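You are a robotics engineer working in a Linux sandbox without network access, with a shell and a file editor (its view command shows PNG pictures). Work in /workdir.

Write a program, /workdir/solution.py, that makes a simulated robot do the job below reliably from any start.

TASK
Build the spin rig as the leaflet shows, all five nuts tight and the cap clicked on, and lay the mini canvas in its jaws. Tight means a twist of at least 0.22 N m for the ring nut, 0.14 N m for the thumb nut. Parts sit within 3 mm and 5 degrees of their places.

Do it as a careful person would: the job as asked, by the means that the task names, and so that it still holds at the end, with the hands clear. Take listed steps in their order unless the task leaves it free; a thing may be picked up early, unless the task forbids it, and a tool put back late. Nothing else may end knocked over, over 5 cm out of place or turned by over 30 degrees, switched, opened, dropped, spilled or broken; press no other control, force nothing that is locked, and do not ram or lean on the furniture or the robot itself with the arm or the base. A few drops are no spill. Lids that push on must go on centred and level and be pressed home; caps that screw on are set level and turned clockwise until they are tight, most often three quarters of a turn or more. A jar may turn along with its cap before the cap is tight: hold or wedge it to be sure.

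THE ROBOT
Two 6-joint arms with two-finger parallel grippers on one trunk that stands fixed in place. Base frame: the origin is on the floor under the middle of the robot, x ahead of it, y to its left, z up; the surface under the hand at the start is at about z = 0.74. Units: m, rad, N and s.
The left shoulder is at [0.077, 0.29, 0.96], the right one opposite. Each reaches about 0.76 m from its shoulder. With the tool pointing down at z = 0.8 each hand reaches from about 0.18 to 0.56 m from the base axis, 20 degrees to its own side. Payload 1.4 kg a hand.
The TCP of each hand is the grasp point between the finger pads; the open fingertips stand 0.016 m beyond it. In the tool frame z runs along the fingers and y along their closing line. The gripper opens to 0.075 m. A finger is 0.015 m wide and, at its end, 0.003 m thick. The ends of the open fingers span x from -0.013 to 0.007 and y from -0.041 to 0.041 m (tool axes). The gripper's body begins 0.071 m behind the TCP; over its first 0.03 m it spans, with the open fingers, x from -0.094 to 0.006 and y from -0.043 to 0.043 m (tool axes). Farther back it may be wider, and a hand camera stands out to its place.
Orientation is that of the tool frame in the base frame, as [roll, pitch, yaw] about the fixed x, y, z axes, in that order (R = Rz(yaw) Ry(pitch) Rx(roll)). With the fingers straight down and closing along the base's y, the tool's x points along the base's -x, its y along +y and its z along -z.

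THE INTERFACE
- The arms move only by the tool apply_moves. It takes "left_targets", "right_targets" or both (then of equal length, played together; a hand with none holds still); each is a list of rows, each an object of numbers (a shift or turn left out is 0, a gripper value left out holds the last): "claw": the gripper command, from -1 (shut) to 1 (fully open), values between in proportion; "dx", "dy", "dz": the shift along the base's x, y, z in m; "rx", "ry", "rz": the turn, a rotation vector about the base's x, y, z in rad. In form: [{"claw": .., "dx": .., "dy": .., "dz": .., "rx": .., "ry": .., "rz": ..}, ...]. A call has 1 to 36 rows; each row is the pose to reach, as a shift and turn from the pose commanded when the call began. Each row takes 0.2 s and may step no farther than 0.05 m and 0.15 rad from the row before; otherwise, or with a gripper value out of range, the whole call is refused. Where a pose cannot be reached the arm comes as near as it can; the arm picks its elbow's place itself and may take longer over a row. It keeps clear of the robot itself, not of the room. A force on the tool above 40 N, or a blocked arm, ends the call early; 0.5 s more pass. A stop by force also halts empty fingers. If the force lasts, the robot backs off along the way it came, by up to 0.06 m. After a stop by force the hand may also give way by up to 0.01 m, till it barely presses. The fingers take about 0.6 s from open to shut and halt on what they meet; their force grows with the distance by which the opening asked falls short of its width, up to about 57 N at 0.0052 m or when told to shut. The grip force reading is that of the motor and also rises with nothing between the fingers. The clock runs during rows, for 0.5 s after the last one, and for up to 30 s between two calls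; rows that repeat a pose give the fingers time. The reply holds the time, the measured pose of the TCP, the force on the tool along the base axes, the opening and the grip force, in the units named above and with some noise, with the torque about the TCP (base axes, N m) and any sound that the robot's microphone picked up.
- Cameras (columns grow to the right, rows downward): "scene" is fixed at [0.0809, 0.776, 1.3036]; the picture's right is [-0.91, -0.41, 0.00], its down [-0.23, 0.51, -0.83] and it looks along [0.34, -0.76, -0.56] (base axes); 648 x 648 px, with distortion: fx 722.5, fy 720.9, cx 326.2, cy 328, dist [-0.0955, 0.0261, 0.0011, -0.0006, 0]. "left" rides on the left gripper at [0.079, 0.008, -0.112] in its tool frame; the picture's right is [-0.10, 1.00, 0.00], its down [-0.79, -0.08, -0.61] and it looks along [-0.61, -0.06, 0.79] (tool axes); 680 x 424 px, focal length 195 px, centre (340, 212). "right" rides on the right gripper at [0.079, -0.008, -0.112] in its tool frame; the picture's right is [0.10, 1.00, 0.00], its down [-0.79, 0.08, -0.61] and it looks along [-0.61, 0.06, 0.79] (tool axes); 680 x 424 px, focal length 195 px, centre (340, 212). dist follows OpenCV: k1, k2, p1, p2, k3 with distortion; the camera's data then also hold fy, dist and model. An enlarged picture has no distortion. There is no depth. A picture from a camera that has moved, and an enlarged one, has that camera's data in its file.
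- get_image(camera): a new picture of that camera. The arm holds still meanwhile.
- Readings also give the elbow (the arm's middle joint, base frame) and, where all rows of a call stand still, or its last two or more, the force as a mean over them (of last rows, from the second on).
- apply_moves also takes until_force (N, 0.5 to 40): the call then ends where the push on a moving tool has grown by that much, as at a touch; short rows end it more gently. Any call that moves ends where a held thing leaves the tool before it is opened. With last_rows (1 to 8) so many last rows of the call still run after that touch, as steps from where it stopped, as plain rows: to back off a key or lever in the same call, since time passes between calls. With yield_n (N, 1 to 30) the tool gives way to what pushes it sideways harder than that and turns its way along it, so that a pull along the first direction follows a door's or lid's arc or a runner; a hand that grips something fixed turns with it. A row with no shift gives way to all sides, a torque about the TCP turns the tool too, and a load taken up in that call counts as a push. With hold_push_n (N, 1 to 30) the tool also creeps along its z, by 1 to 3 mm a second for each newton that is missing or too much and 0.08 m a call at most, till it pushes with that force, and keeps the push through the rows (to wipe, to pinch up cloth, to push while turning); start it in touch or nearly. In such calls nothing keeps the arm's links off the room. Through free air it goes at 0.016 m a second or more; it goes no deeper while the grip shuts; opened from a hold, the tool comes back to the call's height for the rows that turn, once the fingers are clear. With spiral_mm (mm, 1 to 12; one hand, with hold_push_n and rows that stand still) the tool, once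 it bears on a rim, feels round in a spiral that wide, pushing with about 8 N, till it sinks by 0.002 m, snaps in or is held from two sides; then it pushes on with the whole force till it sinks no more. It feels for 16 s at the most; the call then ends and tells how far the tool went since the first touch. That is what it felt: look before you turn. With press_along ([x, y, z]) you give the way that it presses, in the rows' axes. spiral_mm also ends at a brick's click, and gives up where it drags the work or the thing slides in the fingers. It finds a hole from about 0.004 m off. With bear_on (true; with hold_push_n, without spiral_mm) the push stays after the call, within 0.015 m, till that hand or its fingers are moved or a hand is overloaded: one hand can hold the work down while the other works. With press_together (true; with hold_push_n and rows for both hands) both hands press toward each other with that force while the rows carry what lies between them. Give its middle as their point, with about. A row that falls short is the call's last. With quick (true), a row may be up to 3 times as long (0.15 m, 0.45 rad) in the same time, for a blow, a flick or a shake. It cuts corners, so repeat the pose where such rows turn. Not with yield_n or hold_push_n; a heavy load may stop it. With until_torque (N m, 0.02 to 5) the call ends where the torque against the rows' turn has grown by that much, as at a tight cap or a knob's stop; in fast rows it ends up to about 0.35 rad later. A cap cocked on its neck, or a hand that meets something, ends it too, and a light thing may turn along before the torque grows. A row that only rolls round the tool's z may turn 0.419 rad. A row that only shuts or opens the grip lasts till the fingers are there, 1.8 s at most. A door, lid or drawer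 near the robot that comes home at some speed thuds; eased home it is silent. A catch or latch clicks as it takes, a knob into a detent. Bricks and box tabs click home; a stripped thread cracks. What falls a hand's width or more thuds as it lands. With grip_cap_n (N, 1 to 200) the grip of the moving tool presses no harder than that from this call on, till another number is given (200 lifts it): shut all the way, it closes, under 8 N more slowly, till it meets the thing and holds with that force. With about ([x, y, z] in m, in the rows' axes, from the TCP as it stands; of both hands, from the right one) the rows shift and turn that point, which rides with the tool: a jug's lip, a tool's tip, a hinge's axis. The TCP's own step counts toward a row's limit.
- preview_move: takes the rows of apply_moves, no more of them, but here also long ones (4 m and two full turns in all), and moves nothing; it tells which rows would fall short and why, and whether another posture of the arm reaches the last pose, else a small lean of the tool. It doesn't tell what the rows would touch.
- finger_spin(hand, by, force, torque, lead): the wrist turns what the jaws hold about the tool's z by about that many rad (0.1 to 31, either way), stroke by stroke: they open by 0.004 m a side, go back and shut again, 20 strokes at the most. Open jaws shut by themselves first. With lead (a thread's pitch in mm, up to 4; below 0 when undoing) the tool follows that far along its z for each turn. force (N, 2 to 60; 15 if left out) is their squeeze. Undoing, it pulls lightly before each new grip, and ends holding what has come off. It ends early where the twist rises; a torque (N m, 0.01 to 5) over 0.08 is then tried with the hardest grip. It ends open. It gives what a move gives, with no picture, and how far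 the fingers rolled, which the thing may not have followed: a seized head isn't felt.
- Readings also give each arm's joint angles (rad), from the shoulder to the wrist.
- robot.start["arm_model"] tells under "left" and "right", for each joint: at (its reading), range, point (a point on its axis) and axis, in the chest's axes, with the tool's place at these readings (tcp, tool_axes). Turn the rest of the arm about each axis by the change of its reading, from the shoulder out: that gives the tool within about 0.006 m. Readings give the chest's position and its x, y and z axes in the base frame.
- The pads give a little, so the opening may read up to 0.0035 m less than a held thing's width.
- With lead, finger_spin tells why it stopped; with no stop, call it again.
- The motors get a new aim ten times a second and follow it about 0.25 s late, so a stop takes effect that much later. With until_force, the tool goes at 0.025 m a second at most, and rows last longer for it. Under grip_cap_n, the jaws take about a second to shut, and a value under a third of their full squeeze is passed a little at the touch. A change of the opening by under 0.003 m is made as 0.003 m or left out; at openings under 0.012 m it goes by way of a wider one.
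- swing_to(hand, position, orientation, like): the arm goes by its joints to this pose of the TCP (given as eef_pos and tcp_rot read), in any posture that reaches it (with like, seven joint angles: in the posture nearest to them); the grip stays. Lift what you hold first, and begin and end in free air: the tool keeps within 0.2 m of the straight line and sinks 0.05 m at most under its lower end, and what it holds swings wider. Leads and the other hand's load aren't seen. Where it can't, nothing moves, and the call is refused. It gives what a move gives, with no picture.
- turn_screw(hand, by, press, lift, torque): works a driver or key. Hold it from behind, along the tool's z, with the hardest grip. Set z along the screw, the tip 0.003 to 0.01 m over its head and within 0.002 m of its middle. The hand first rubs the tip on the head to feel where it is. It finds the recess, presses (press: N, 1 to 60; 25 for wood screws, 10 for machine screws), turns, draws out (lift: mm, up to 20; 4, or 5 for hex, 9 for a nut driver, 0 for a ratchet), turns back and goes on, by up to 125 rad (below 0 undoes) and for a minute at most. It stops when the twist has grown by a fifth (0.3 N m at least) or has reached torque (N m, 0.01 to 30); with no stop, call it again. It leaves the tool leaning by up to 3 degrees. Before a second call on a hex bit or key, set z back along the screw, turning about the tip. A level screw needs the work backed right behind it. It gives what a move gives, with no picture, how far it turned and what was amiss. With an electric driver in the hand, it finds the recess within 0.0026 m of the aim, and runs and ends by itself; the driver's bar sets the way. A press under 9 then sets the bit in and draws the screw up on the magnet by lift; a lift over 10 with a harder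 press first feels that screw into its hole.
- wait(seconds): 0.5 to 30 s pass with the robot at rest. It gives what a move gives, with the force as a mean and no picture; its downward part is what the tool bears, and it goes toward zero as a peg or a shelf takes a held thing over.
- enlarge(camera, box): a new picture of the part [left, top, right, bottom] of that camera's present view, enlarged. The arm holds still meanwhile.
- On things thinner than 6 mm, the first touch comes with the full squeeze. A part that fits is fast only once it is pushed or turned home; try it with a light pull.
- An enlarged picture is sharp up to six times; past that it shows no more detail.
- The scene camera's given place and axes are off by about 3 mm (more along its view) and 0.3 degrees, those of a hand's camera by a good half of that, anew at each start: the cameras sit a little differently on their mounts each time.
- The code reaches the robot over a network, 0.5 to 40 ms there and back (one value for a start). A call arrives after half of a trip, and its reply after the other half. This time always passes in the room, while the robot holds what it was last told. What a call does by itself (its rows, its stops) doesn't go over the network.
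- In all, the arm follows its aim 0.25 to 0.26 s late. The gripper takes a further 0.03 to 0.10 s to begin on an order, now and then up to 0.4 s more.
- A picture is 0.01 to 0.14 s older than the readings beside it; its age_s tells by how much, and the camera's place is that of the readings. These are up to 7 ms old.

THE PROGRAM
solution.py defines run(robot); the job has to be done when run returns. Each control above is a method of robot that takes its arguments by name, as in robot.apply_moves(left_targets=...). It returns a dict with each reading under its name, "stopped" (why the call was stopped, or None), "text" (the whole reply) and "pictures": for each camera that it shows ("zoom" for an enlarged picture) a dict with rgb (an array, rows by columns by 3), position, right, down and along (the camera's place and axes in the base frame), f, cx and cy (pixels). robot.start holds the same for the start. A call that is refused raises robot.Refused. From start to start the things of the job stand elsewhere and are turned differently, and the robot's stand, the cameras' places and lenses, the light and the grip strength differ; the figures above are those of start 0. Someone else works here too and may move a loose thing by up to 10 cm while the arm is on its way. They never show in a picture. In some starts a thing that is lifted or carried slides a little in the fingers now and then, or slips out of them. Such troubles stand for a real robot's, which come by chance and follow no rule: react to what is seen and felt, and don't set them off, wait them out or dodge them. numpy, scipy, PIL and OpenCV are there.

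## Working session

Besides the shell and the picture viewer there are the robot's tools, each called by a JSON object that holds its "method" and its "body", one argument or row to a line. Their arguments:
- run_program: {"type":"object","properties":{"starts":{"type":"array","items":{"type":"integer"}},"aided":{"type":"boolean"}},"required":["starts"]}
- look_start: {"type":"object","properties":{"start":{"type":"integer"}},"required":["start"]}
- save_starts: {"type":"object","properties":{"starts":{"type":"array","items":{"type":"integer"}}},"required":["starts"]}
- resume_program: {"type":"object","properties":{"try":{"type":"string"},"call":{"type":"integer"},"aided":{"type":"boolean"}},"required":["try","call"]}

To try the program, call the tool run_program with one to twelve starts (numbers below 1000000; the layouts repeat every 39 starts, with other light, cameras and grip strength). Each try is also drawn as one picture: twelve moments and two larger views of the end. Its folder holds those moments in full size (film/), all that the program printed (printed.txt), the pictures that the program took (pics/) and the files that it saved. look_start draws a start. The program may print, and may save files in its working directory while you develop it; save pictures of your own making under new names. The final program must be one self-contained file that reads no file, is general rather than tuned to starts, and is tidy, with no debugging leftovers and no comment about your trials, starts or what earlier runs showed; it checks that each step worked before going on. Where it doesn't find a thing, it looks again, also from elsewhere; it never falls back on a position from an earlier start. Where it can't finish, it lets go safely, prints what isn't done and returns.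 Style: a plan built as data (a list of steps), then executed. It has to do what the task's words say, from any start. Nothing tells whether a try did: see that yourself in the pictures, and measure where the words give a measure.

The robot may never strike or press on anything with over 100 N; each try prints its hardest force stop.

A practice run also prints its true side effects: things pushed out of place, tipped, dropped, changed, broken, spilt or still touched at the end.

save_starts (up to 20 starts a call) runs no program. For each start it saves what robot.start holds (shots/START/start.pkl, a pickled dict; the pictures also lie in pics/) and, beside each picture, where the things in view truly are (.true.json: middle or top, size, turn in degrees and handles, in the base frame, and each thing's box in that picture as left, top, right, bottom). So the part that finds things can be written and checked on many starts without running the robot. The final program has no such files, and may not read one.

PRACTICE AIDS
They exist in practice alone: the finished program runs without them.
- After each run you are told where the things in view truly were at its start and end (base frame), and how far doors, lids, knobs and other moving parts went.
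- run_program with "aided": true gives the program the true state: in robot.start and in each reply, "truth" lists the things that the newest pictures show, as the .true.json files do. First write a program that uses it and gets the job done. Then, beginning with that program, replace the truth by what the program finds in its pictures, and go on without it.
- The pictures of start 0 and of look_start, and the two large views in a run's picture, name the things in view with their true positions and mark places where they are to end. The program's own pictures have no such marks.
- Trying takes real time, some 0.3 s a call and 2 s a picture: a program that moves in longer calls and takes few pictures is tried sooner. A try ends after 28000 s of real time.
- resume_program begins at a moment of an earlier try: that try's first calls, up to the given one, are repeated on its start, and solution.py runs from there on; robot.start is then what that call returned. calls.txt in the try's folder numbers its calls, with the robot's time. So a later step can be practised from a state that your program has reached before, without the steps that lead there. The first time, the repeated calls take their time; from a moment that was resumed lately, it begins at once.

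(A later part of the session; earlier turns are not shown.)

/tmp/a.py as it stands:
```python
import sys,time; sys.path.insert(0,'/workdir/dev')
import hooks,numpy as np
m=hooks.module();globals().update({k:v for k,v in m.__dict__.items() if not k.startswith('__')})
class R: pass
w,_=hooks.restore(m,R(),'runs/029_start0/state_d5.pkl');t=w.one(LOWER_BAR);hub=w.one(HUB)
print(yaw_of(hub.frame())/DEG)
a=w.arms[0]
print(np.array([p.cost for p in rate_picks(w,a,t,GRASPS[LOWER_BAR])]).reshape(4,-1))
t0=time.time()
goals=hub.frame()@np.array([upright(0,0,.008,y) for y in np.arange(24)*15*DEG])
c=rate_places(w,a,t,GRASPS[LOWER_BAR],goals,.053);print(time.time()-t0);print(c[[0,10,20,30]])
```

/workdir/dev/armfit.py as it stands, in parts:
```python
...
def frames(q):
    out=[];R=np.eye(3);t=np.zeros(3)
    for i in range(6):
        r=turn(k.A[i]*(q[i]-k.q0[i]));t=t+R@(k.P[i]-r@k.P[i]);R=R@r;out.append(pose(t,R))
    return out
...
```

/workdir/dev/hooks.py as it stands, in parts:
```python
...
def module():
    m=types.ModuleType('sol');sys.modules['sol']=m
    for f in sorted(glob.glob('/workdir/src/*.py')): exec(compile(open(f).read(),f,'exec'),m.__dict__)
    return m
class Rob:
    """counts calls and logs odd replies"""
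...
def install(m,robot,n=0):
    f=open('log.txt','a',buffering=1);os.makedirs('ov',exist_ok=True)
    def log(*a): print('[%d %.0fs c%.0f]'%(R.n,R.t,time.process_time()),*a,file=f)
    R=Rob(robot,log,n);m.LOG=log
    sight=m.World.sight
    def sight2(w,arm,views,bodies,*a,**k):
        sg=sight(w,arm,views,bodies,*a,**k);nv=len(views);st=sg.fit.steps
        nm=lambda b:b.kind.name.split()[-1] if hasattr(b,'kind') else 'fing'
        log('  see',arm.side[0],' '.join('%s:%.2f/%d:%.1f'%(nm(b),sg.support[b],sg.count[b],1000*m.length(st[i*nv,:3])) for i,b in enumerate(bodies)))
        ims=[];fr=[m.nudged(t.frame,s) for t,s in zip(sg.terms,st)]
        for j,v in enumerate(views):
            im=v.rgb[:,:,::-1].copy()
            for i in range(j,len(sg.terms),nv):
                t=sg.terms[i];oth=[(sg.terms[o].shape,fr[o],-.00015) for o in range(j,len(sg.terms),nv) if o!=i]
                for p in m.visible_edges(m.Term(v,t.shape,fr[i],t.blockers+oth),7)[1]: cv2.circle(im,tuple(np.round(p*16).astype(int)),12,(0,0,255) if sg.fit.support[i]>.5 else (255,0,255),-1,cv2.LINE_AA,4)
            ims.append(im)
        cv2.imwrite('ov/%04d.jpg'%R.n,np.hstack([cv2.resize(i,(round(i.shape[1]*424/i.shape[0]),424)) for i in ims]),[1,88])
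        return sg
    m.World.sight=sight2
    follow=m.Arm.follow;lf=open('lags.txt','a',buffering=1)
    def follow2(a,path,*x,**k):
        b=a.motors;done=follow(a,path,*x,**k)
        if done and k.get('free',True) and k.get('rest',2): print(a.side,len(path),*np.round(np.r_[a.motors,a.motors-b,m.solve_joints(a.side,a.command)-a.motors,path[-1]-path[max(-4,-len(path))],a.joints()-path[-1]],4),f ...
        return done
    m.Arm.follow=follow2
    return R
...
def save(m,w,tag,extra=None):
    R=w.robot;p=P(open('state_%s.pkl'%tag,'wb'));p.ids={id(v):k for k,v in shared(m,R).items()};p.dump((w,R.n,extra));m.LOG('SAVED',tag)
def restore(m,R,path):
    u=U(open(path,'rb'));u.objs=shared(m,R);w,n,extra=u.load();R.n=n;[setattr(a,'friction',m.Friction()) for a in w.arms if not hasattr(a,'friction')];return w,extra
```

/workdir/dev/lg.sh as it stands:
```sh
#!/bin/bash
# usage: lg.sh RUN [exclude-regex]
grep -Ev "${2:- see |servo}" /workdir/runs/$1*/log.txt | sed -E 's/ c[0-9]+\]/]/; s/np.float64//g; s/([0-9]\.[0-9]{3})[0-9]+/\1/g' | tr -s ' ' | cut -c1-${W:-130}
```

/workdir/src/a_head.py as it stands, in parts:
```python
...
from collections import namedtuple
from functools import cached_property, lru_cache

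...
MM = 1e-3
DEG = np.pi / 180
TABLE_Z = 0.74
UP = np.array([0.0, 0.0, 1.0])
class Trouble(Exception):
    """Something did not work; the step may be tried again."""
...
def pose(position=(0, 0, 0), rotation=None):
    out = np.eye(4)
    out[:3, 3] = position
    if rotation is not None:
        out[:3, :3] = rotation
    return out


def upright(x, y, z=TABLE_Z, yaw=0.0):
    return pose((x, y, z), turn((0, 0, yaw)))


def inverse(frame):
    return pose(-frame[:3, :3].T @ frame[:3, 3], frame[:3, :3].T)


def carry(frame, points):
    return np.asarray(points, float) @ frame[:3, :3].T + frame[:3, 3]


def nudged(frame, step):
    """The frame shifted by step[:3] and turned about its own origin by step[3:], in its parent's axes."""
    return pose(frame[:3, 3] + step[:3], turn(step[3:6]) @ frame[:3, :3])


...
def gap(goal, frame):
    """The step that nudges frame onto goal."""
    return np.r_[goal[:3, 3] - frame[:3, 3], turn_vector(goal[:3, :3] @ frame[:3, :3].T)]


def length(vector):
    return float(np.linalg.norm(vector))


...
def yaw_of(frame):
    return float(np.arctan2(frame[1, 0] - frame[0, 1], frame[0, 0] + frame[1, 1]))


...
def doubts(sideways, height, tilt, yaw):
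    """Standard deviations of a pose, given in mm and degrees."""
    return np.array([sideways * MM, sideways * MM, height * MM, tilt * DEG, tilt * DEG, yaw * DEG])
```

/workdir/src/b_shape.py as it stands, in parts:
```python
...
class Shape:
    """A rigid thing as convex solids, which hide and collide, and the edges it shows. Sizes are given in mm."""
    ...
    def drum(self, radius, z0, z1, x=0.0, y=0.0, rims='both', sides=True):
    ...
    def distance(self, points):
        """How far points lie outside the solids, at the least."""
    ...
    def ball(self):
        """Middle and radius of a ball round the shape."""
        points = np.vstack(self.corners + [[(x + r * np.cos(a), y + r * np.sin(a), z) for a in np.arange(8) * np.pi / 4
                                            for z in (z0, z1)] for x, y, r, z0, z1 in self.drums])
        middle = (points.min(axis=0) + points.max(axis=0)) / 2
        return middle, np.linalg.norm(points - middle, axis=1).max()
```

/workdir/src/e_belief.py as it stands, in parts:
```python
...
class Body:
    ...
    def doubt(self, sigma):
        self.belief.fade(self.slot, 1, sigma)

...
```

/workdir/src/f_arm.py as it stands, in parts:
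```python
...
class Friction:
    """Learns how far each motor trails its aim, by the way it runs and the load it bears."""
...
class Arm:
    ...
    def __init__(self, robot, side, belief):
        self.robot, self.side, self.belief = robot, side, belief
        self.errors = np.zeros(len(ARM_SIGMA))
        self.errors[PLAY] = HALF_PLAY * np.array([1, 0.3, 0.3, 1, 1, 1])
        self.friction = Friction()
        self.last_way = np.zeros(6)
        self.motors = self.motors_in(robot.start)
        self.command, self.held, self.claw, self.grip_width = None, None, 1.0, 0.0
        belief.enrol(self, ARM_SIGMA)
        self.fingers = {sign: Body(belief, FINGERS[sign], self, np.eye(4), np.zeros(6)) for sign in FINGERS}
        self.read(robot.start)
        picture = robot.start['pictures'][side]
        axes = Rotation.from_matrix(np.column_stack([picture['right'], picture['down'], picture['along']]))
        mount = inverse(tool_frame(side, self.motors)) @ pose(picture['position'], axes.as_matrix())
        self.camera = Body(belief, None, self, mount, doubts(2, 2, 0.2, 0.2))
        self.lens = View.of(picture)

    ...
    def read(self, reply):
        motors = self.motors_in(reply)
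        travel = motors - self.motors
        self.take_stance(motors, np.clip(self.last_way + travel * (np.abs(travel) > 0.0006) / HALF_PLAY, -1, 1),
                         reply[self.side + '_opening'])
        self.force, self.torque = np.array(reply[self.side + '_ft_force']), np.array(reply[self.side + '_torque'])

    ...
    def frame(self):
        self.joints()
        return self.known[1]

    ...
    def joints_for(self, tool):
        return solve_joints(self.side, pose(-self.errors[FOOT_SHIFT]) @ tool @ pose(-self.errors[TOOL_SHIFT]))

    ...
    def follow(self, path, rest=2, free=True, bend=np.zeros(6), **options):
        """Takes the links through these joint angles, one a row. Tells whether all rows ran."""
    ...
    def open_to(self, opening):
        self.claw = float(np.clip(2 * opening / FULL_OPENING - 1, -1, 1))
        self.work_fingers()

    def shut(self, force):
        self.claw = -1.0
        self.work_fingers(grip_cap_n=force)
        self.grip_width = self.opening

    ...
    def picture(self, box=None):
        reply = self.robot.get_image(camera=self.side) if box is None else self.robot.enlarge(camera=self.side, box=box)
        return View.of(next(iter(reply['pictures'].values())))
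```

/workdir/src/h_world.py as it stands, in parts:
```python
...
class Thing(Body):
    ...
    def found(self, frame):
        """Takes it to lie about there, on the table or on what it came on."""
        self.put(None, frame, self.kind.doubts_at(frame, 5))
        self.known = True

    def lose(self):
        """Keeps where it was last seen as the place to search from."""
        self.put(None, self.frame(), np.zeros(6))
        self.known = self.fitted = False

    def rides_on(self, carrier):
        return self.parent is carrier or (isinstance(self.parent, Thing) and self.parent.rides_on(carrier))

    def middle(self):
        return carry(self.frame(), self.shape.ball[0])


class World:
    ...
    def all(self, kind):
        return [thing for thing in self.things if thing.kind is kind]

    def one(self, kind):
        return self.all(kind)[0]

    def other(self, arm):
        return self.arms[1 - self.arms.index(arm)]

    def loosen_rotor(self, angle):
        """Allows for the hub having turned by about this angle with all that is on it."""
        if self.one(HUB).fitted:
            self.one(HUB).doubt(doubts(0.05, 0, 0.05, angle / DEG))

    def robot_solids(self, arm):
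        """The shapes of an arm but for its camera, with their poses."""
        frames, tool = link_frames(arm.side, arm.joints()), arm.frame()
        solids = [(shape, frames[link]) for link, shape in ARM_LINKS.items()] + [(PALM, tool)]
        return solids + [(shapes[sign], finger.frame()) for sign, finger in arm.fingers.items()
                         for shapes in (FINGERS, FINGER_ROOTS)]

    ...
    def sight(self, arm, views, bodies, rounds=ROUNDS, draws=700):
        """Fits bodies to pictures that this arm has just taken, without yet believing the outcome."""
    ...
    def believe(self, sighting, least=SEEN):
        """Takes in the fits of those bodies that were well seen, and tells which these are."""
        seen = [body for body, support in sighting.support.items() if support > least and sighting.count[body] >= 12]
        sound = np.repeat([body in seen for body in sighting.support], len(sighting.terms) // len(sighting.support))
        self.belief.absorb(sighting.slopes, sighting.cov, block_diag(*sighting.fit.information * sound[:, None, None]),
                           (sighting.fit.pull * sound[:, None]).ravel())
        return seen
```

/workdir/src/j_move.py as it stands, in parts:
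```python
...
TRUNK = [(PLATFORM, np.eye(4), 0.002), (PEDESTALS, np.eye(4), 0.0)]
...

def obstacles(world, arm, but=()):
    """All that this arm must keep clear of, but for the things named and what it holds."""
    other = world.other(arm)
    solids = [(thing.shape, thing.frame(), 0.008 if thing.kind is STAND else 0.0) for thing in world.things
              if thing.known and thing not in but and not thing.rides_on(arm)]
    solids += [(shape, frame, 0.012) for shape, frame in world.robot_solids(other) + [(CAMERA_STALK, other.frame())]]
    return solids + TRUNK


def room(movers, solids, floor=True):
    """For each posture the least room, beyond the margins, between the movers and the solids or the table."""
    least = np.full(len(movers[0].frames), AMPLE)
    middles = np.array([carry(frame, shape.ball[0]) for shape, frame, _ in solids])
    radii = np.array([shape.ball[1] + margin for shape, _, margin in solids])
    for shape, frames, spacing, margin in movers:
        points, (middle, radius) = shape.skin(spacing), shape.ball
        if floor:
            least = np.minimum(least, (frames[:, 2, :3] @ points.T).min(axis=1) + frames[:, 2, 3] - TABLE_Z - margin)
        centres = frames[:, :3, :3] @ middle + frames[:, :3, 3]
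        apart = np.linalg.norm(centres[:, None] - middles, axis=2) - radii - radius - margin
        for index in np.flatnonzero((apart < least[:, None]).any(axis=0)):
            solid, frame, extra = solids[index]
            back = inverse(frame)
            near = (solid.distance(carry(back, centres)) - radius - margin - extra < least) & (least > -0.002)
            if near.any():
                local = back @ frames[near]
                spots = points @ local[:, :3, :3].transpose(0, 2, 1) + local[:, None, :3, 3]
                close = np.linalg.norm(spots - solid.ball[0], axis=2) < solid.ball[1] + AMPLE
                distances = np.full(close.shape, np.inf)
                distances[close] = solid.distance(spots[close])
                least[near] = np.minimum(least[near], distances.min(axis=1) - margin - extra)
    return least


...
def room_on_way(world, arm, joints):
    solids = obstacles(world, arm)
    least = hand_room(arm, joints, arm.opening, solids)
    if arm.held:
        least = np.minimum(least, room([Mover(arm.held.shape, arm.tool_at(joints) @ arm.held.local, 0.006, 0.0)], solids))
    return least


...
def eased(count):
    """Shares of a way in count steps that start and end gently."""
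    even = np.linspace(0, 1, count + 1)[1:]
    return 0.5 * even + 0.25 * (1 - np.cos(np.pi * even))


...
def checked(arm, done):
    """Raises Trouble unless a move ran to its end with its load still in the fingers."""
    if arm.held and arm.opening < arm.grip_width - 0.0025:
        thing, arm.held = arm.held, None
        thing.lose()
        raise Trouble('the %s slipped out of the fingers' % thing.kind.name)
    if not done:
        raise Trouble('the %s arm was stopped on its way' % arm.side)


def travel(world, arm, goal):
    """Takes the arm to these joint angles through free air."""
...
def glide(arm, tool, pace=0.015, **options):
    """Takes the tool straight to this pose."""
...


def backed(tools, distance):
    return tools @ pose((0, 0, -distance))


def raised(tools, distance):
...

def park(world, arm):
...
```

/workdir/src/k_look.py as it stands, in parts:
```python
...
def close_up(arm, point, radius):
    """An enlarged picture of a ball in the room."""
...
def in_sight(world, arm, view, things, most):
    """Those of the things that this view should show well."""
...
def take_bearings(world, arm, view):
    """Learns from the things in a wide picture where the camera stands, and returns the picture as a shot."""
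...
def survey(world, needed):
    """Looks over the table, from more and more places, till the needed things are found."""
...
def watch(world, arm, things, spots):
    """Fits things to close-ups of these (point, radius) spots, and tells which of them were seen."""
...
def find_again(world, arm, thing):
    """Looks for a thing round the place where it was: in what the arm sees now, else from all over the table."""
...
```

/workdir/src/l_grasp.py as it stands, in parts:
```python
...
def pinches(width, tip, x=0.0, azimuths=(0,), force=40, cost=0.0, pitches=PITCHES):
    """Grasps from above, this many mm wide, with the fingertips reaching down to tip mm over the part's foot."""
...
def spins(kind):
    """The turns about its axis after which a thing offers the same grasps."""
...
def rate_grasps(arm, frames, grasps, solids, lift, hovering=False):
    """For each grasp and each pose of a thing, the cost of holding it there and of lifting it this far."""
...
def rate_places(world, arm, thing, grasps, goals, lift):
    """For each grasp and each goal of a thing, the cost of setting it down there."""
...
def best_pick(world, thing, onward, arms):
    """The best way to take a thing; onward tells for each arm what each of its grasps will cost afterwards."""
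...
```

```bash
cd /workdir && python - <<'EOF'
s=open('src/j_move.py').read()
a=s.index("def obstacles");b=s.index("def room(")
s=s[:a]+'''def arm_solids(world, arm):
    return [(shape, frame, 0.012) for shape, frame in world.robot_solids(arm) + [(CAMERA_STALK, arm.frame())]]


def obstacles(world, arm, but=()):
    """All that this arm must keep clear of, but for the things named, what it holds, and an idle arm, which can make way."""
    solids = [(thing.shape, thing.frame(), 0.008 if thing.kind is STAND else 0.0) for thing in world.things
              if thing.known and thing not in but and not thing.rides_on(arm)]
    return solids + TRUNK + (arm_solids(world, world.other(arm)) if world.other(arm).grasp else [])


'''+s[b:]
s=s.replace("    solids = obstacles(world, arm)\n    least = hand_room","    solids = obstacles(world, arm) + arm_solids(world, world.other(arm))\n    least = hand_room")
s=s.replace("        thing, arm.held = arm.held, None\n        thing.lose()","        thing, arm.held, arm.grasp = arm.held, None, None\n        thing.lose()")
open('src/j_move.py','w').write(s)
s=open('src/f_arm.py').read()
s=s.replace("self.command, self.held, self.claw, self.grip_width = None, None, 1.0, 0.0","self.command, self.claw = None, 1.0\n        self.grasp, self.held, self.grip_width = None, None, 0.0")
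open('src/f_arm.py','w').write(s)
s=open('dev/hooks.py').read()
s=s.replace("[setattr(a,'friction',m.Friction()) for a in w.arms if not hasattr(a,'friction')];","[setattr(a,'friction',m.Friction()) for a in w.arms if not hasattr(a,'friction')];[setattr(a,'grasp',None) for a in w.arms if not hasattr(a,'grasp') or a.claw>-1];")
open('dev/hooks.py','w').write(s)
EOF
python /tmp/a.py | tr -s ' '
```

```text
-148.31516594443002
[[0.8 1. 0.9 inf 1.1 inf 1.3 inf inf inf]
 [inf inf 0.9 inf 1. inf 1.2 inf inf inf]
 [1.1 1.2 1.2 1.3 inf inf inf inf inf inf]
 [inf inf 1.1 inf 1.2 inf 1.4 inf inf inf]]
1.2690143585205078
[[0.7 0.6 0.6 0.6 0.6 0.6 0.6 0.6 0.6 0.6 0.6 0.6 0.6 0.6 0.7 0.8 inf inf inf inf inf inf inf 0.9]
 [0.6 0.6 0.7 inf inf inf inf inf inf inf inf inf 0.7 0.7 0.6 0.6 0.6 0.6 0.6 0.6 0.6 0.6 0.6 0.6]
 [0.2 0.2 0.2 0.2 0.2 0.2 0.2 0.3 0.3 0.2 0.2 0.2 0.2 0.2 0.2 0.3 inf inf inf inf inf inf inf 0.4]
 [0.2 0.2 0.4 inf inf inf inf inf inf inf inf inf 0.4 0.3 0.2 0.2 0.2 0.2 0.1 0.1 0.1 0.1 0.2 0.2]]
```

```bash
cd /workdir && python - <<'EOF'
s=open('src/m_handle.py').read()
a=s.index("def servo")
s=s[:a]+'''def watch_rig(world, arm, spot, also=()):
    """Fits the rig, and what else is named, to a close-up of a (point, radius) spot. Tells what was seen."""
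    view = close_up(arm, *spot)
    shown = in_sight(world, arm, view, [thing for thing in world.things if thing.fitted and thing not in also], 6)
    return world.believe(world.sight(arm, [view], list(also) + shown)) if also or shown else []


def servo(arm, target, observe, point, tolerance, tries):
    """Looks and moves till the tool is on the pose that target gives, as judged at a point in the tool's axes."""
    for attempt in range(tries + 1):
        observe()
        miss = carry(target(), point) - carry(arm.frame(), point)
        tilt = length(gap(target(), arm.frame())[3:])
        LOG('  servo', miss * 1000, 'tilt %.1f' % (tilt / DEG))
        if attempt == tries or (length(miss[:2]) < tolerance and abs(miss[2]) < 1.3 * tolerance and tilt < 1.5 * DEG):
            return length(miss)
        glide(arm, target(), 0.008)


def inspect(world, arm, thing):
    """Has a close look at a thing, and finds it again if it is not where it was."""
    if thing.fitted:
        for scale in (1, 6):
            world.loosen_rotor(scale * 1.5 * DEG)
            if len(watch_rig(world, arm, (carry(arm.frame(), (0, 0, 0.02)), 0.08))):
                return
        raise Trouble('the rig is not to be seen')
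    if thing not in watch(world, arm, [thing] + neighbours(world, arm, thing), [spot_of(thing, 0.02)]):
        find_again(world, arm, thing)
        raise Trouble('the %s was not where it had been' % thing.kind.name)


def go_before(world, arm, tool):
    """Takes the hand to this pose, with the other arm out of the way, and looks round."""
    if not world.other(arm).grasp:
        park(world, world.other(arm))
    travel(world, arm, arm.joints_for(tool))
    take_bearings(world, arm, arm.picture())


def approach(world, thing, choice, onward):
    """Takes a hand to before the thing, and tells which grasp is best now that it has been seen from near."""
    for _ in range(3):
        arm = choice.arm
        LOG('approach', thing.kind.name, arm.side, 'cost %.2f' % choice.cost, choice.index)
        go_before(world, arm, backed(thing.frame() @ choice.grasp.tool, STANDOFF))
        inspect(world, arm, thing)
        choice = best_pick(world, thing, onward, [arm]) or best_pick(world, thing, onward, world.arms)
        if choice is None:
            raise Trouble('the %s cannot be taken as it lies' % thing.kind.name)
        if choice.arm is arm and length(gap(thing.frame() @ choice.grasp.tool, arm.frame())[3:]) < 0.6:
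            break
    return choice


def grip(world, arm, thing, grasp):
    """Brings the open fingers round a thing and shuts them."""
    def target():
        return thing.frame() @ grasp.tool

    def observe():
        inspect(world, arm, thing)
    arm.open_to(grasp.width + 2 * FINGER_GAP)
    travel(world, arm, arm.joints_for(backed(target(), STANDOFF)))
    glide(arm, backed(target(), 0.022))
    servo(arm, lambda: backed(target(), 0.022), observe, (0, 0, PAD_POINT), 0.0025, 2)
    glide(arm, target(), 0.008)
    if servo(arm, target, observe, (0, 0, PAD_POINT), 0.0014, 3) > 0.005:
        raise Trouble('the fingers did not get round the %s' % thing.kind.name)
    arm.grasp = grasp
    arm.shut(grasp.force)
    LOG('  shut %.1f of %.1f' % (arm.opening * 1000, grasp.width * 1000))
    if not -0.0045 < arm.opening - grasp.width < 0.002:
        raise Trouble('the %s is not between the fingers as it should be' % thing.kind.name)


def take_in_hand(arm, thing):
    """Notes that the gripped thing now rides with the hand, squared and centred by the pads."""
    nominal = inverse(arm.grasp.tool)
    step = gap(inverse(arm.frame()) @ thing.frame(), nominal) * (1, 0, 1, 0, 1, 0)
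    thing.put(arm, arm.frame() @ nudged(nominal, step), np.array([1 * MM, 0.3 * MM, 0.8 * MM, 2 * DEG, 2 * DEG, 1.5 * DEG]))
    arm.held, thing.fitted = thing, False


def pick(world, thing, choice, onward):
    """Takes a loose thing up, and tells how it was taken."""
    choice = approach(world, thing, choice, onward)
    arm = choice.arm
    grip(world, arm, thing, choice.grasp)
    take_in_hand(arm, thing)
    glide(arm, raised(arm.frame(), STANDOFF))
    if thing not in watch(world, arm, [thing], [spot_of(thing)]):
        raise Trouble('the %s does not sit well in the fingers' % thing.kind.name)
    LOG('  in hand', gap(thing.local, inverse(arm.grasp.tool)) * ([1000] * 3 + [57.3] * 3))
    return choice


def as_held(arm):
    return arm.grasp._replace(tool=inverse(arm.held.local))


def open_hand(arm):
    if arm.held:
        arm.held.put(None, arm.held.frame(), doubts(1.5, 1.5, 2, 2))
    width, arm.held, arm.grasp = arm.opening, None, None
    arm.open_to(width + 2 * FINGER_GAP)


def let_go(arm):
    """Opens the fingers and draws the hand back."""
    open_hand(arm)
    glide(arm, backed(arm.frame(), STANDOFF))
'''
open('src/m_handle.py','w').write(s)

s=open('src/n_mount.py').read()
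a=s.index("def watch_rig");b=s.index("class Mating")
s=s[:a]+s[b:]
s=s.replace("servo(self.world, self.arm,","servo(self.arm,")
s=s[:s.index("def bring_over")]+'''    def start(self):
        """Carries the part to just above its first catch."""
        go_before(self.world, self.arm, self.tool(self.catches[0] + ABOVE_ENTRY))
        self.observe()
        self.centre(self.catches[0] + 0.003)

    def leave(self):
        """Lets go of the part and checks that it lies on its seat."""
        world, thing = self.world, self.thing
        let_go(self.arm)
        thing.put(self.carrier, self.carrier.frame() @ self.seat, doubts(0.4, 0.3, 0.5, 1.0 if thing.kind.period else 0))
        thing.fitted = True
        world.loosen_rotor(3 * DEG)
        seen = watch_rig(world, self.arm, (thing.middle(), 0.08), [thing])
        LOG('SITS', thing.kind.name, thing in seen, gap(thing.local, self.seat) * ([1000] * 3 + [57.3] * 3))
'''
s=s.replace("floor - 0.002)\n\n\n    def start","floor - 0.002)\n\n    def start")
open('src/n_mount.py','w').write(s)

s=open('src/h_world.py').read()
s=s.replace('''            self.one(HUB).doubt(doubts(0.05, 0, 0.05, angle / DEG))
''','''            self.one(HUB).doubt(doubts(0.05, 0, 0.05, angle / DEG))
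        if self.one(UPPER_BAR).fitted:
            self.one(UPPER_BAR).doubt(doubts(0.03, 0, 0.02, 0.2))
''')
s=s.replace('''    def middle(self):''','''    @contextmanager
    def turned(self, angle):
        """For a while, supposes it turned about its own axis."""
        local, self.local = self.local, self.local @ upright(0, 0, 0, angle)
        yield
        self.local = local

    def middle(self):''')
open('src/h_world.py','w').write(s)
s=open('src/a_head.py').read()
s=s.replace("from functools","from contextlib import contextmanager\nfrom functools")
open('src/a_head.py','w').write(s)
EOF
cat > src/o_rotor.py <<'EOF'
# ---------------------------------------------------------------- turning and holding the rotor

NOTCH = 15 * DEG
ROLL_STEP = 0.11
HOLDS = [grasp for sign in (-1, 1) for grasp in pinches(30, 0, sign * 116, (90 + 90 * sign,), 30, pitches=(64, 58, 52, 45, 35))]
SPINNING_HAND = Shape().drum(45, 0, 45).drum(80, 45, 71).drum(112, 71, 160).drum(85, 160, 260)


def rotor_parts(world):
    hub = world.one(HUB)
    return [thing for thing in world.things if thing.fitted and (thing is hub or thing.rides_on(hub))]


def free_turns(world):
    """The turns, in whole notches and the least first, through which the rotor can go without touching anything."""
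    parts, axis = rotor_parts(world), world.one(HUB).frame()
    solids = [(thing.shape, thing.frame(), 0.0) for thing in world.things if thing.known and not thing.fitted and not thing.parent] + TRUNK
    turns = [0.0]
    for sign in (-1, 1):
        angles = sign * np.arange(1, 37) * NOTCH / 3
        moves = np.array([axis @ upright(0, 0, 0, angle) @ inverse(axis) for angle in angles])
        free = room([Mover(part.shape, moves @ part.frame(), 0.008, 0.0) for part in parts], solids, False) > 0.003
        turns += list(angles[np.logical_and.accumulate(free)][2::3])
    return sorted(turns, key=abs)


def roll(arm, axis, angle, sink=0.0, **options):
    """Turns the hand about the z axis of a frame, and lowers it by sink on the way. Tells whether it got to the end."""
    start = inverse(axis) @ arm.frame()
    tools = [axis @ upright(0, 0, -share * sink, share * angle) @ start for share in eased(int(1.25 * abs(angle) / ROLL_STEP) + 2)]
    return arm.follow(arm.joints_for(np.array(tools)), **options)


def turn_rotor(world, angle):
    """Takes the rotor by its middle and turns it."""
    hub, nut = world.one(HUB), world.one(RING_NUT)
    grasp = (pinches(36, 25, force=20) if nut.fitted else pinches(21.2, 24.5, force=20))[0]
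    count, options = int(round(abs(angle) / NOTCH)), []
    turns = np.array([upright(0, 0, 0, np.sign(angle) * NOTCH * i) for i in range(24)])
    for arm in world.arms:
        costs = rate_grasps(arm, hub.frame() @ turns, [grasp], obstacles(world, arm), STANDOFF)[0]
        options += [Choice(np.roll(costs, -i)[:count + 1].max(), arm, grasp._replace(tool=turns[i] @ grasp.tool)) for i in range(24)]
    cost, arm, grasp, _ = min(options, key=lambda option: option.cost)
    LOG('turn rotor %.0f' % (angle / DEG), arm.side, cost)
    if cost == np.inf:
        raise Trouble('the rotor cannot be turned')
    go_before(world, arm, backed(hub.frame() @ grasp.tool, STANDOFF))
    grip(world, arm, hub, grasp)
    before = yaw_of(inverse(hub.frame()) @ arm.frame() @ inverse(grasp.tool))
    checked(arm, roll(arm, hub.frame(), angle))
    hub.local = hub.local @ upright(0, 0, 0, yaw_of(inverse(hub.frame()) @ arm.frame() @ inverse(grasp.tool)) - before)
    let_go(arm)
    world.loosen_rotor(5 * DEG)
    inspect(world, arm, hub)


def best_hold(world, arm, solids):
    """The best way for an arm to hold the end of a bar, and that bar."""
    bars = [world.one(LOWER_BAR), world.one(UPPER_BAR)]
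    costs = rate_grasps(arm, np.array([bar.frame() for bar in bars]), HOLDS, obstacles(world, arm) + solids, 0.0)
    grasp, bar = np.unravel_index(costs.argmin(), costs.shape)
    return Choice(costs.min(), arm, HOLDS[grasp]), bars[bar]


def plan_hold(world, arm):
    """How far to turn the rotor for this arm to hold it clear of a hand that works at the middle, and what to keep clear of."""
    hub = world.one(HUB)
    for solids in ([(SPINNING_HAND, hub.frame() @ pose((0, 0, 0.024)), 0.006)], []):
        options = []
        for angle in [angle for angle in free_turns(world) if abs(angle) < 0.8]:
            with hub.turned(angle):
                options.append((best_hold(world, arm, solids)[0].cost + (0.7 if angle else 0), angle))
        LOG('holds', np.array(options).T)
        if min(options)[0] < np.inf:
            return min(options)[1], solids
    raise Trouble('the rotor cannot be held')


def hold_rotor(world, arm, solids):
    choice, bar = best_hold(world, arm, solids)
    if choice.cost == np.inf:
        raise Trouble('the rotor cannot be held')
    travel(world, arm, arm.joints_for(backed(bar.frame() @ choice.grasp.tool, STANDOFF)))
    take_bearings(world, arm, arm.picture())
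    grip(world, arm, bar, choice.grasp)
EOF
cat > src/p_fetch.py <<'EOF'
# ---------------------------------------------------------------- getting a part into the right hand

FAIR_COST, BEARABLE_COST = 2.5, 4.0
TURNING_COST, STAGING_COST = 0.7, 1.5
Seat = namedtuple('Seat', 'carrier frames')
Seat.__doc__ = 'A place on the rig: the kind of part that carries it, and the poses that fill it, in the axes of that part.'


def open_seats(world, step):
    taken = [thing.frame()[:3, 3] for thing in world.all(step.kind) if thing.fitted]
    return [seat for seat in step.seats
            if all(length(carry(world.one(seat.carrier).frame(), seat.frames[0, :3, 3]) - place) > 0.005 for place in taken)]


def rate_seats(world, arm, thing, step, grasps):
    """For each grasp, open seat and pose on it, the cost of fitting the thing so, with room to roll on clockwise if it screws."""
    goals = np.array([world.one(seat.carrier).frame() @ seat.frames for seat in open_seats(world, step)])
    costs = rate_places(world, arm, thing, grasps, goals, step.catches[0] + ABOVE_ENTRY)
    return np.max([np.roll(costs, i, axis=-1) for i in range(step.roll_notches + 1)], axis=0)


def rate_onward(world, thing, step, turns):
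    """For each arm and grasp, the least cost of fitting the thing, and the turn of the rotor that goes with it."""
    grasps, onward, angles = GRASPS[thing.kind], {}, {}
    usable = [i for i, grasp in enumerate(grasps) if -grasp.tool[2, 2] > np.cos(step.most_pitch)]
    for arm in world.arms:
        costs = np.full((len(turns), len(grasps)), np.inf)
        for row, angle in zip(costs, turns):
            with world.one(HUB).turned(angle):
                row[usable] = rate_seats(world, arm, thing, step, [grasps[i] for i in usable]).min(axis=(1, 2))
            row += TURNING_COST + 0.1 * abs(angle) if angle else 0
        onward[arm], angles[arm] = costs.min(axis=0), np.array(turns)[costs.argmin(axis=0)]
    return onward, angles


def free_spots(world, thing, count):
    """Places on the table with room round them, as near as may be to where both arms work well."""
    spots = np.array([(x, y, TABLE_Z + 0.004) for x in np.arange(0.23, 0.5, 0.015) for y in np.arange(-0.42, 0.43, 0.015)])
    radius, base = thing.shape.ball[1] if thing.shape.ball[1] < 0.07 else 0.04, world.one(BASE)
    clear = np.linalg.norm(spots[:, :2] - base.frame()[:2, 3], axis=1) - (0.13 if world.one(LOWER_BAR).fitted else 0.09)
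    for other in world.things:
        if other.known and other is not thing and not other.fitted:
            level = spots + (other.frame()[2, 3] - TABLE_Z) * UP
            clear = np.minimum(clear, other.shape.distance(carry(inverse(other.frame()), level)))
    reaches = np.linalg.norm(spots[:, None, :2] - np.array(list(SHOULDERS.values()))[:, :2], axis=2)
    costs = np.where(clear > radius + 0.015, reaches.max(axis=1) - 3 * np.minimum(clear - radius, 0.04) + 0.5 * np.abs(spots[:, 0] - 0.33), np.inf)
    chosen = []
    while len(chosen) < count and costs.min() < np.inf:
        chosen.append(spots[costs.argmin()])
        costs[np.linalg.norm(spots - chosen[-1], axis=1) < 0.07] = np.inf
    yaws = np.arange(12) * 2 * NOTCH
    return np.array([[upright(x, y, TABLE_Z, yaw) for yaw in yaws] for x, y, _ in chosen])


def plan_staging(world, thing, onward):
    """The best way to take a thing to a place from which it can be fitted: a choice of grasp, what each grasp costs, the place."""
    grasps, spots = GRASPS[thing.kind], free_spots(world, thing, 8)
    holding = {arm: rate_places(world, arm, thing, grasps, spots, STANDOFF) for arm in world.arms}
    own = np.array([grasp.cost for grasp in grasps])
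    after = np.min([(holding[arm] + (onward[arm] + own)[:, None, None]).min(axis=0) for arm in world.arms], axis=0)
    if len(spins(thing.kind)) > 4:
        after[:] = after.min(axis=1, keepdims=True)
    totals = {arm: (holding[arm] + after).min(axis=(1, 2)) + STAGING_COST for arm in world.arms}
    return best_pick(world, thing, totals, world.arms), totals, spots, after


def set_down(world, arm, spots, extra=0.0):
    """Sets the held thing on the table, in the best of these poses."""
    thing = arm.held
    costs = rate_places(world, arm, thing, [as_held(arm)], spots, STANDOFF)[0] + extra
    if costs.min() == np.inf:
        raise Trouble('there is no place to set the %s down' % thing.kind.name)
    goal = spots[np.unravel_index(costs.argmin(), costs.shape)]
    LOG('set down', goal[:3, 3] * 1000, costs.min())

    def tool(height):
        return raised(goal, height) @ inverse(thing.local)
    go_before(world, arm, tool(0.04))
    watch(world, arm, [thing], [spot_of(thing)])
    glide(arm, tool(0.01), 0.008)
    glide(arm, tool(arm.grasp.hover - 0.003), 0.003, free=False)
    place = thing.frame()
    let_go(arm)
    thing.found(upright(*place[:2, 3], TABLE_Z, yaw_of(place)))
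    inspect(world, arm, thing)


def nearest_loose(world, step):
    """Of the loose things of the step's kind, those that are known, the handiest first."""
    loose = [thing for thing in world.all(step.kind) if not thing.fitted]
    if not any(thing.known for thing in loose):
        survey(world, loose[:1])
    things = [thing for thing in loose if thing.known]
    if not things:
        raise Trouble('no %s was found' % step.kind.name)
    return sorted(things, key=lambda thing: min(abs(length(thing.middle()[:2] - shoulder[:2]) - 0.33) for shoulder in SHOULDERS.values()))


def prepare(world, step):
    """Turns the rotor and moves the part about till one hand can take it and fit it. Tells the part, the grasp and what each costs."""
    for _ in range(5):
        thing = nearest_loose(world, step)[0]
        onward, angles = rate_onward(world, thing, step, [0.0])
        choice = best_pick(world, thing, onward, world.arms)
        if (choice is None or choice.cost > FAIR_COST) and step.turns_rotor:
            onward, angles = rate_onward(world, thing, step, [angle for angle in free_turns(world) if round(angle / NOTCH) % 2 == 0])
            choice = best_pick(world, thing, onward, world.arms)
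        LOG('direct', choice and choice.cost)
        if choice is None or choice.cost > BEARABLE_COST:
            first, totals, spots, after = plan_staging(world, thing, onward)
            LOG('staged', first and first.cost)
            if first and (choice is None or first.cost < choice.cost):
                set_down(world, pick(world, thing, first, totals).arm, spots, after)
                continue
        if choice is None:
            raise Trouble('the %s cannot be brought to its seat' % thing.kind.name)
        if not angles[choice.arm][choice.index]:
            return thing, choice, {arm: np.where(angles[arm] == 0, onward[arm], np.inf) for arm in world.arms}
        turn_rotor(world, angles[choice.arm][choice.index])
    raise Trouble('the %s could not be made ready' % step.kind.name)


def best_mating(world, arm, step):
    """Chooses the seat for the held part."""
    seats, costs = open_seats(world, step), rate_seats(world, arm, arm.held, step, [as_held(arm)])[0]
    LOG('place cost', costs.min())
    if costs.min() == np.inf:
        raise Trouble('the %s cannot be fitted as it is held' % step.kind.name)
    seat, way = np.unravel_index(costs.argmin(), costs.shape)
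    return Mating(world, arm, world.one(seats[seat].carrier), seats[seat].frames[way], step.catches)
EOF
cat > src/z_plan.py <<'EOF'
# ---------------------------------------------------------------- the plan

def slip_on(world, step):
    mating = best_mating(world, pick(world, *prepare(world, step)).arm, step)
    mating.start()
    CHECKPOINT(world, mating)
    mating.sink(mating.arm.grasp.hover)
    mating.leave()


class Step:
    """One part of the leaflet. catches are in mm above the seat."""

    def __init__(self, kind, action, seats, catches, most_pitch=90, roll_notches=0, turns_rotor=False):
        self.kind, self.action, self.seats, self.catches = kind, action, seats, np.multiply(catches, MM)
        self.most_pitch, self.roll_notches, self.turns_rotor = most_pitch * DEG, roll_notches, turns_rotor


def on(carrier, z, x=0.0, yaws=range(0, 360, 15)):
    return [Seat(carrier, np.array([upright(x * MM, 0, z * MM, yaw * DEG) for yaw in yaws]))]


JAW_SEATS = [seat for bar in (LOWER_BAR, UPPER_BAR) for x, yaw in ((92.7, 0), (-92.7, 180)) for seat in on(bar, 10, x, [yaw])]
STUD_SEATS = [seat for bar in (LOWER_BAR, UPPER_BAR) for x in (113, -113) for seat in on(bar, 15.5, x)]
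PLAN = [
    Step(WASHER, slip_on, on(BASE, 30), (62, 56)),
    Step(CAGE, slip_on, on(BASE, 35), (57, 51)),
    Step(WASHER, slip_on, on(BASE, 41), (51, 45)),
    Step(BUSH, slip_on, on(BASE, 46), (46, 40)),
    Step(SLEEVE, slip_on, on(BASE, 10), (82, 36, 20)),
    Step(HUB, slip_on, on(BASE, 46), (46, 38)),
    Step(LOWER_BAR, slip_on, on(HUB, 8, yaws=(0, 180)), (38, 31, 6), turns_rotor=True),
    Step(UPPER_BAR, slip_on, on(LOWER_BAR, 0, yaws=(90, -90)), (33, 26, 5), turns_rotor=True),
    Step(WIDE_WASHER, slip_on, on(HUB, 18), (28, 21)),
]
EOF
python - <<'EOF'
s=open('/workdir/dev/hooks.py').read()
s=s.replace("R=Rob(robot,log,n);m.LOG=log","R=Rob(robot,log,n);m.LOG=log;m.CHECKPOINT=lambda w,x=None:save(m,w,str(R.n),x)")
open('/workdir/dev/hooks.py','w').write(s)
EOF
cat > dev/t_go.py <<'EOF'
import sys; sys.path.insert(0,'/workdir/dev')
import hooks,traceback
m=hooks.module();globals().update({k:v for k,v in m.__dict__.items() if not k.startswith('__')})
def run(robot):
    R=hooks.install(m,robot);w,x=hooks.restore(m,R,'/workdir/runs/029_start0/state_d5.pkl')
    try:
        for s in PLAN[6:]: s.action(w,s);m.CHECKPOINT(w)
    except Exception: print(traceback.format_exc()[-500:])
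EOF
cp dev/t_go.py solution.py
```

```text
(no output)
```

{"method": "resume_program", "body": {
  "try": "029_start0",
  "call": 280
}}

```text
start 0: the program ran to its end; ended at 496 s after 92 calls; force stops 0; side effects: spin low is still touched; picture: runs/030_start0/film.png
truly, at the start (base frame, m): round rig base middle [0.348, 0.043, 0.786], turned -86.0 degrees; bearing washer middle [0.2, -0.21, 0.754], turned 88.0 degrees; bearing washer middle [0.182, -0.314, 0.754], turned 91.0 degrees; ball cage middle [0.198, -0.262, 0.755], turned 88.0 degrees; splash sleeve middle [0.475, -0.167, 0.757], turned -113.0 degrees; bronze bush middle [0.322, -0.219, 0.759], turned -28.0 degrees; rig hub middle [0.364, -0.298, 0.76], turned -64.0 degrees; lower cross bar middle [0.298, 0.187, 0.753], turned -5.0 degrees; upper cross bar middle [0.357, 0.268, 0.753], turned 5.0 degrees; wide clamp washer middle [0.194, -0.368, 0.754], turned 88.0 degrees; canvas jaw middle [0.354, -0.099, 0.76], turned -158.0 degrees; canvas jaw middle [0.198, -0.091, 0.76], turned -177.0 degrees; canvas jaw middle [0.498, -0.043, 0.76], turned -104.0 degrees; canvas jaw middle [0.327, -0.42, 0.76], turned 8.0 degrees; mini canvas middle [0.57, 0.267, 0.795], turned -110.0 degrees; ring nut middle [0.478, -0.4, 0.746], turned 48.0 degrees
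truly, at the end (base frame, m): round rig base middle [0.348, 0.043, 0.786], turned -86.0 degrees; splash sleeve middle [0.348, 0.044, 0.768], turned -54.0 degrees; bronze bush middle [0.348, 0.043, 0.805], turned -102.0 degrees; rig hub middle [0.348, 0.043, 0.806], turned 48.0 degrees; lower cross bar middle [0.348, 0.043, 0.815], turned 33.0 degrees; upper cross bar middle [0.357, 0.268, 0.753], turned 5.0 degrees; wide clamp washer middle [0.194, -0.368, 0.754], turned 88.0 degrees; canvas jaw middle [0.354, -0.099, 0.76], turned -158.0 degrees; canvas jaw middle [0.198, -0.091, 0.76], turned -177.0 degrees; canvas jaw middle [0.498, -0.043, 0.76], turned -104.0 degrees; canvas jaw middle [0.327, -0.42, 0.76], turned 8.0 degrees; mini canvas middle [0.57, 0.267, 0.795], turned -110.0 degrees; ring nut middle [0.478, -0.4, 0.746], turned 48.0 degrees; spindle cap middle [0.502, -0.268, 0.745], turned 67.0 degrees; thumb nut middle [0.278, 0.369, 0.745], turned 96.0 degrees; thumb nut middle [0.335, 0.341, 0.745], turned -101.0 degrees
 line 7, in slip_on
    mating.sink(mating.arm.grasp.hover)
    ~~~~~~~~~~~^^^^^^^^^^^^^^^^^^^^^^^^
  File "/workdir/src/n_mount.py", line 79, in sink
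    self.pass_below(catch - PASSED, max(catch - 2 * PASSED, floor - 0.002))
    ~~~~~~~~~~~~~~~^^^^^^^^^^^^^^^^^^^^^^^^^^^^^^^^^^^^^^^^^^^^^^^^^^^^^^^^
  File "/workdir/src/n_mount.py", line 70, in pass_below
    raise Trouble('the %s does not go down onto its seat' % self.thing.kind.name)
sol.Trouble: the lower bar does not go down onto its seat
```

```bash
cd /workdir && dev/lg.sh 030
```

```text
[280 0s] direct 1.243
[280 0s] approach lower bar left cost 1.24 20
[291 372s] shut 29.1 of 30.0
[293 373s] in hand [-0.8 0.1 0.6 0.3 -0.5 0. ]
[293 373s] place cost 0.189
[297 380s] miss [ 0.9 1.1 51.8 0.1 0.2 0. ]
[299 382s] miss [ 1.2 0.2 42. -0. 0.2 -0.1]
[301 383s] miss [-0.3 2.2 38.9 0.3 0.5 -0.1]
[303 384s] miss [-0.4 -0. 40. 0.2 0.2 -0.1]
[303 384s] SAVED 303
[304 386s] sank 33.4 [ 1. -0.3 34. 0.2 -0.1 -0.2]
[305 388s] sank 26.4 [ 0.8 -0.6 29. -0.1 -0. 0. ]
[306 389s] sank 26.4 [ 1.2 -0.7 29.3 -0.1 -0.1 -0. ]
[307 389s] miss [ 0.7 -1. 29.5 -0.2 0.1 -0. ]
[308 394s] swept [-0.6 2.3 24.6 0.9 0.1 0.4]
[309 395s] sank 26.4 [ 0.2 1.5 25. 0.6 -0.1 0. ]
[310 397s] sank 8.0 [ 0.6 1.7 8.4 0.6 -0.1 0.1]
[311 397s] miss [ 0.8 1.5 8.4 0.9 -0.1 -0.2]
[312 399s] sank 1.4 [-1.2 0.2 6.5 -0.1 0.5 0.2]
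[313 399s] miss [-1. 0.4 6.9 0.1 0.5 0.2]
[314 404s] swept [ 1.9 -0.7 7. 0.2 -0.4 -0.1]
[315 405s] sank 1.4 [ 1. -0.8 6.3 -0.5 0.2 0.3]
[316 405s] miss [ 0.8 -0.8 6.8 -0.6 0.3 0.3]
[317 409s] swept [-1. 1.3 6. 0.6 0.2 0.2]
[318 411s] sank 1.4 [-0.9 1.1 6.4 0.2 0.4 -0. ]
[319 411s] miss [-1.1 1.3 6.6 0.3 0.5 -0. ]
[320 415s] swept [ 1.7 0.1 6.8 -0.1 -0.2 -0.2]
[321 417s] sank 1.4 [ 0.2 -1. 6.2 -0.2 -0.1 -0.3]
[322 417s] miss [ 0.9 -0.9 6.9 -0.3 0. -0.1]
[323 421s] swept [-1.3 1.7 6.1 0.4 0. 0.2]
[325 422s] miss [ 0.4 0.6 9.7 0.1 0.3 -0.2]
[326 424s] sank 1.4 [-0.2 1.5 6.6 0.2 0.1 -0. ]
[327 424s] miss [-0.6 1. 6.8 0.2 0.2 0. ]
[328 428s] swept [ 2.5 -0. 7.2 -0.2 -0.4 -0.2]
[329 430s] sank 1.4 [ 1.9 -0.7 6.8 -0.2 -0.3 -0.2]
[330 430s] miss [ 1.5 -0.5 6.8 -0.2 -0. -0.2]
[331 434s] swept [-0.8 2.4 5.8 0.5 0.1 -0. ]
[332 436s] sank 1.4 [0. 1.7 6. 0.3 0. 0.1]
[333 436s] miss [-0.4 1.4 6.4 0.4 0. -0. ]
[334 440s] swept [-0.3 -1. 7.5 -0.2 0.1 -0.2]
[335 441s] sank 1.4 [-0.2 -0.8 6.6 -0.2 0.1 -0.1]
[336 441s] miss [-0.3 -1.6 7. -0.3 0.2 -0. ]
[337 446s] swept [ 0.1 0.9 6.6 0.3 -0.1 0. ]
[338 447s] sank 1.4 [ 0.3 0.7 6.6 0.3 -0.1 -0.1]
[339 447s] miss [ 0.7 1.6 6.7 0.4 -0.1 -0. ]
[340 452s] swept [ 0.2 -0.5 7.1 -0.1 0.1 0. ]
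[342 453s] miss [ 2.5 -1.1 11. -0.1 0.1 -0. ]
[344 454s] miss [ 1.4 0.5 9.4 0.1 0.2 -0.1]
[346 455s] miss [ 0.8 -0. 10.4 0. 0.1 0.1]
[347 457s] sank 1.4 [ 0.9 -0.3 6.9 0. 0.1 0.1]
[348 457s] miss [ 1. -0.2 7.1 0.1 -0.1 0.1]
[349 461s] swept [-1.4 1.2 6. 0.5 0.3 0.2]
[350 463s] sank 1.4 [-1.7 0.7 6.2 0.3 0.4 0.1]
[351 463s] miss [-1.3 0.7 6.7 0.4 0.3 0.1]
[352 467s] swept [ 1.3 -0.2 7.6 -0.2 -0.2 -0.5]
[353 469s] sank 1.4 [ 0.8 -0.3 6.9 -0.2 -0.1 -0.4]
[354 469s] miss [ 0.6 -0.6 7.1 -0.3 0. -0.4]
[355 473s] swept [-1. 1. 5.9 0.6 -0.1 -0.1]
[356 475s] sank 1.4 [-0.5 1.2 6.5 -0.2 0.3 -0.1]
[357 475s] miss [-0.6 0.9 6.8 -0.2 0.3 -0.2]
[358 479s] swept [ 3.7 0.7 7.4 -0. -0.5 -0.1]
[359 480s] sank 1.4 [ 2. -0.9 7. -0.2 -0.4 -0.2]
[360 480s] miss [ 2.2 -0. 7. -0.2 -0.2 0. ]
[361 485s] swept [-0.1 2.1 5.7 0.3 0.1 0.2]
[363 486s] miss [-0.9 -0.4 8. -0.1 0.2 -0.2]
[365 487s] miss [-0.6 -0.1 7.7 0. 0.1 -0.4]
[367 488s] miss [ 1.1 -1. 11.7 -0.5 -0.1 -0.6]
[369 490s] miss [-0.4 0.7 9.7 -0.1 0.1 -0.6]
[370 492s] sank 1.4 [-0.7 1. 6.8 0.1 0.1 -0.2]
[371 492s] miss [-1.2 0.7 6.9 0.1 0. -0.1]
[372 496s] swept [ 0.4 -0.4 7.9 -0. -0.2 0.1]
```

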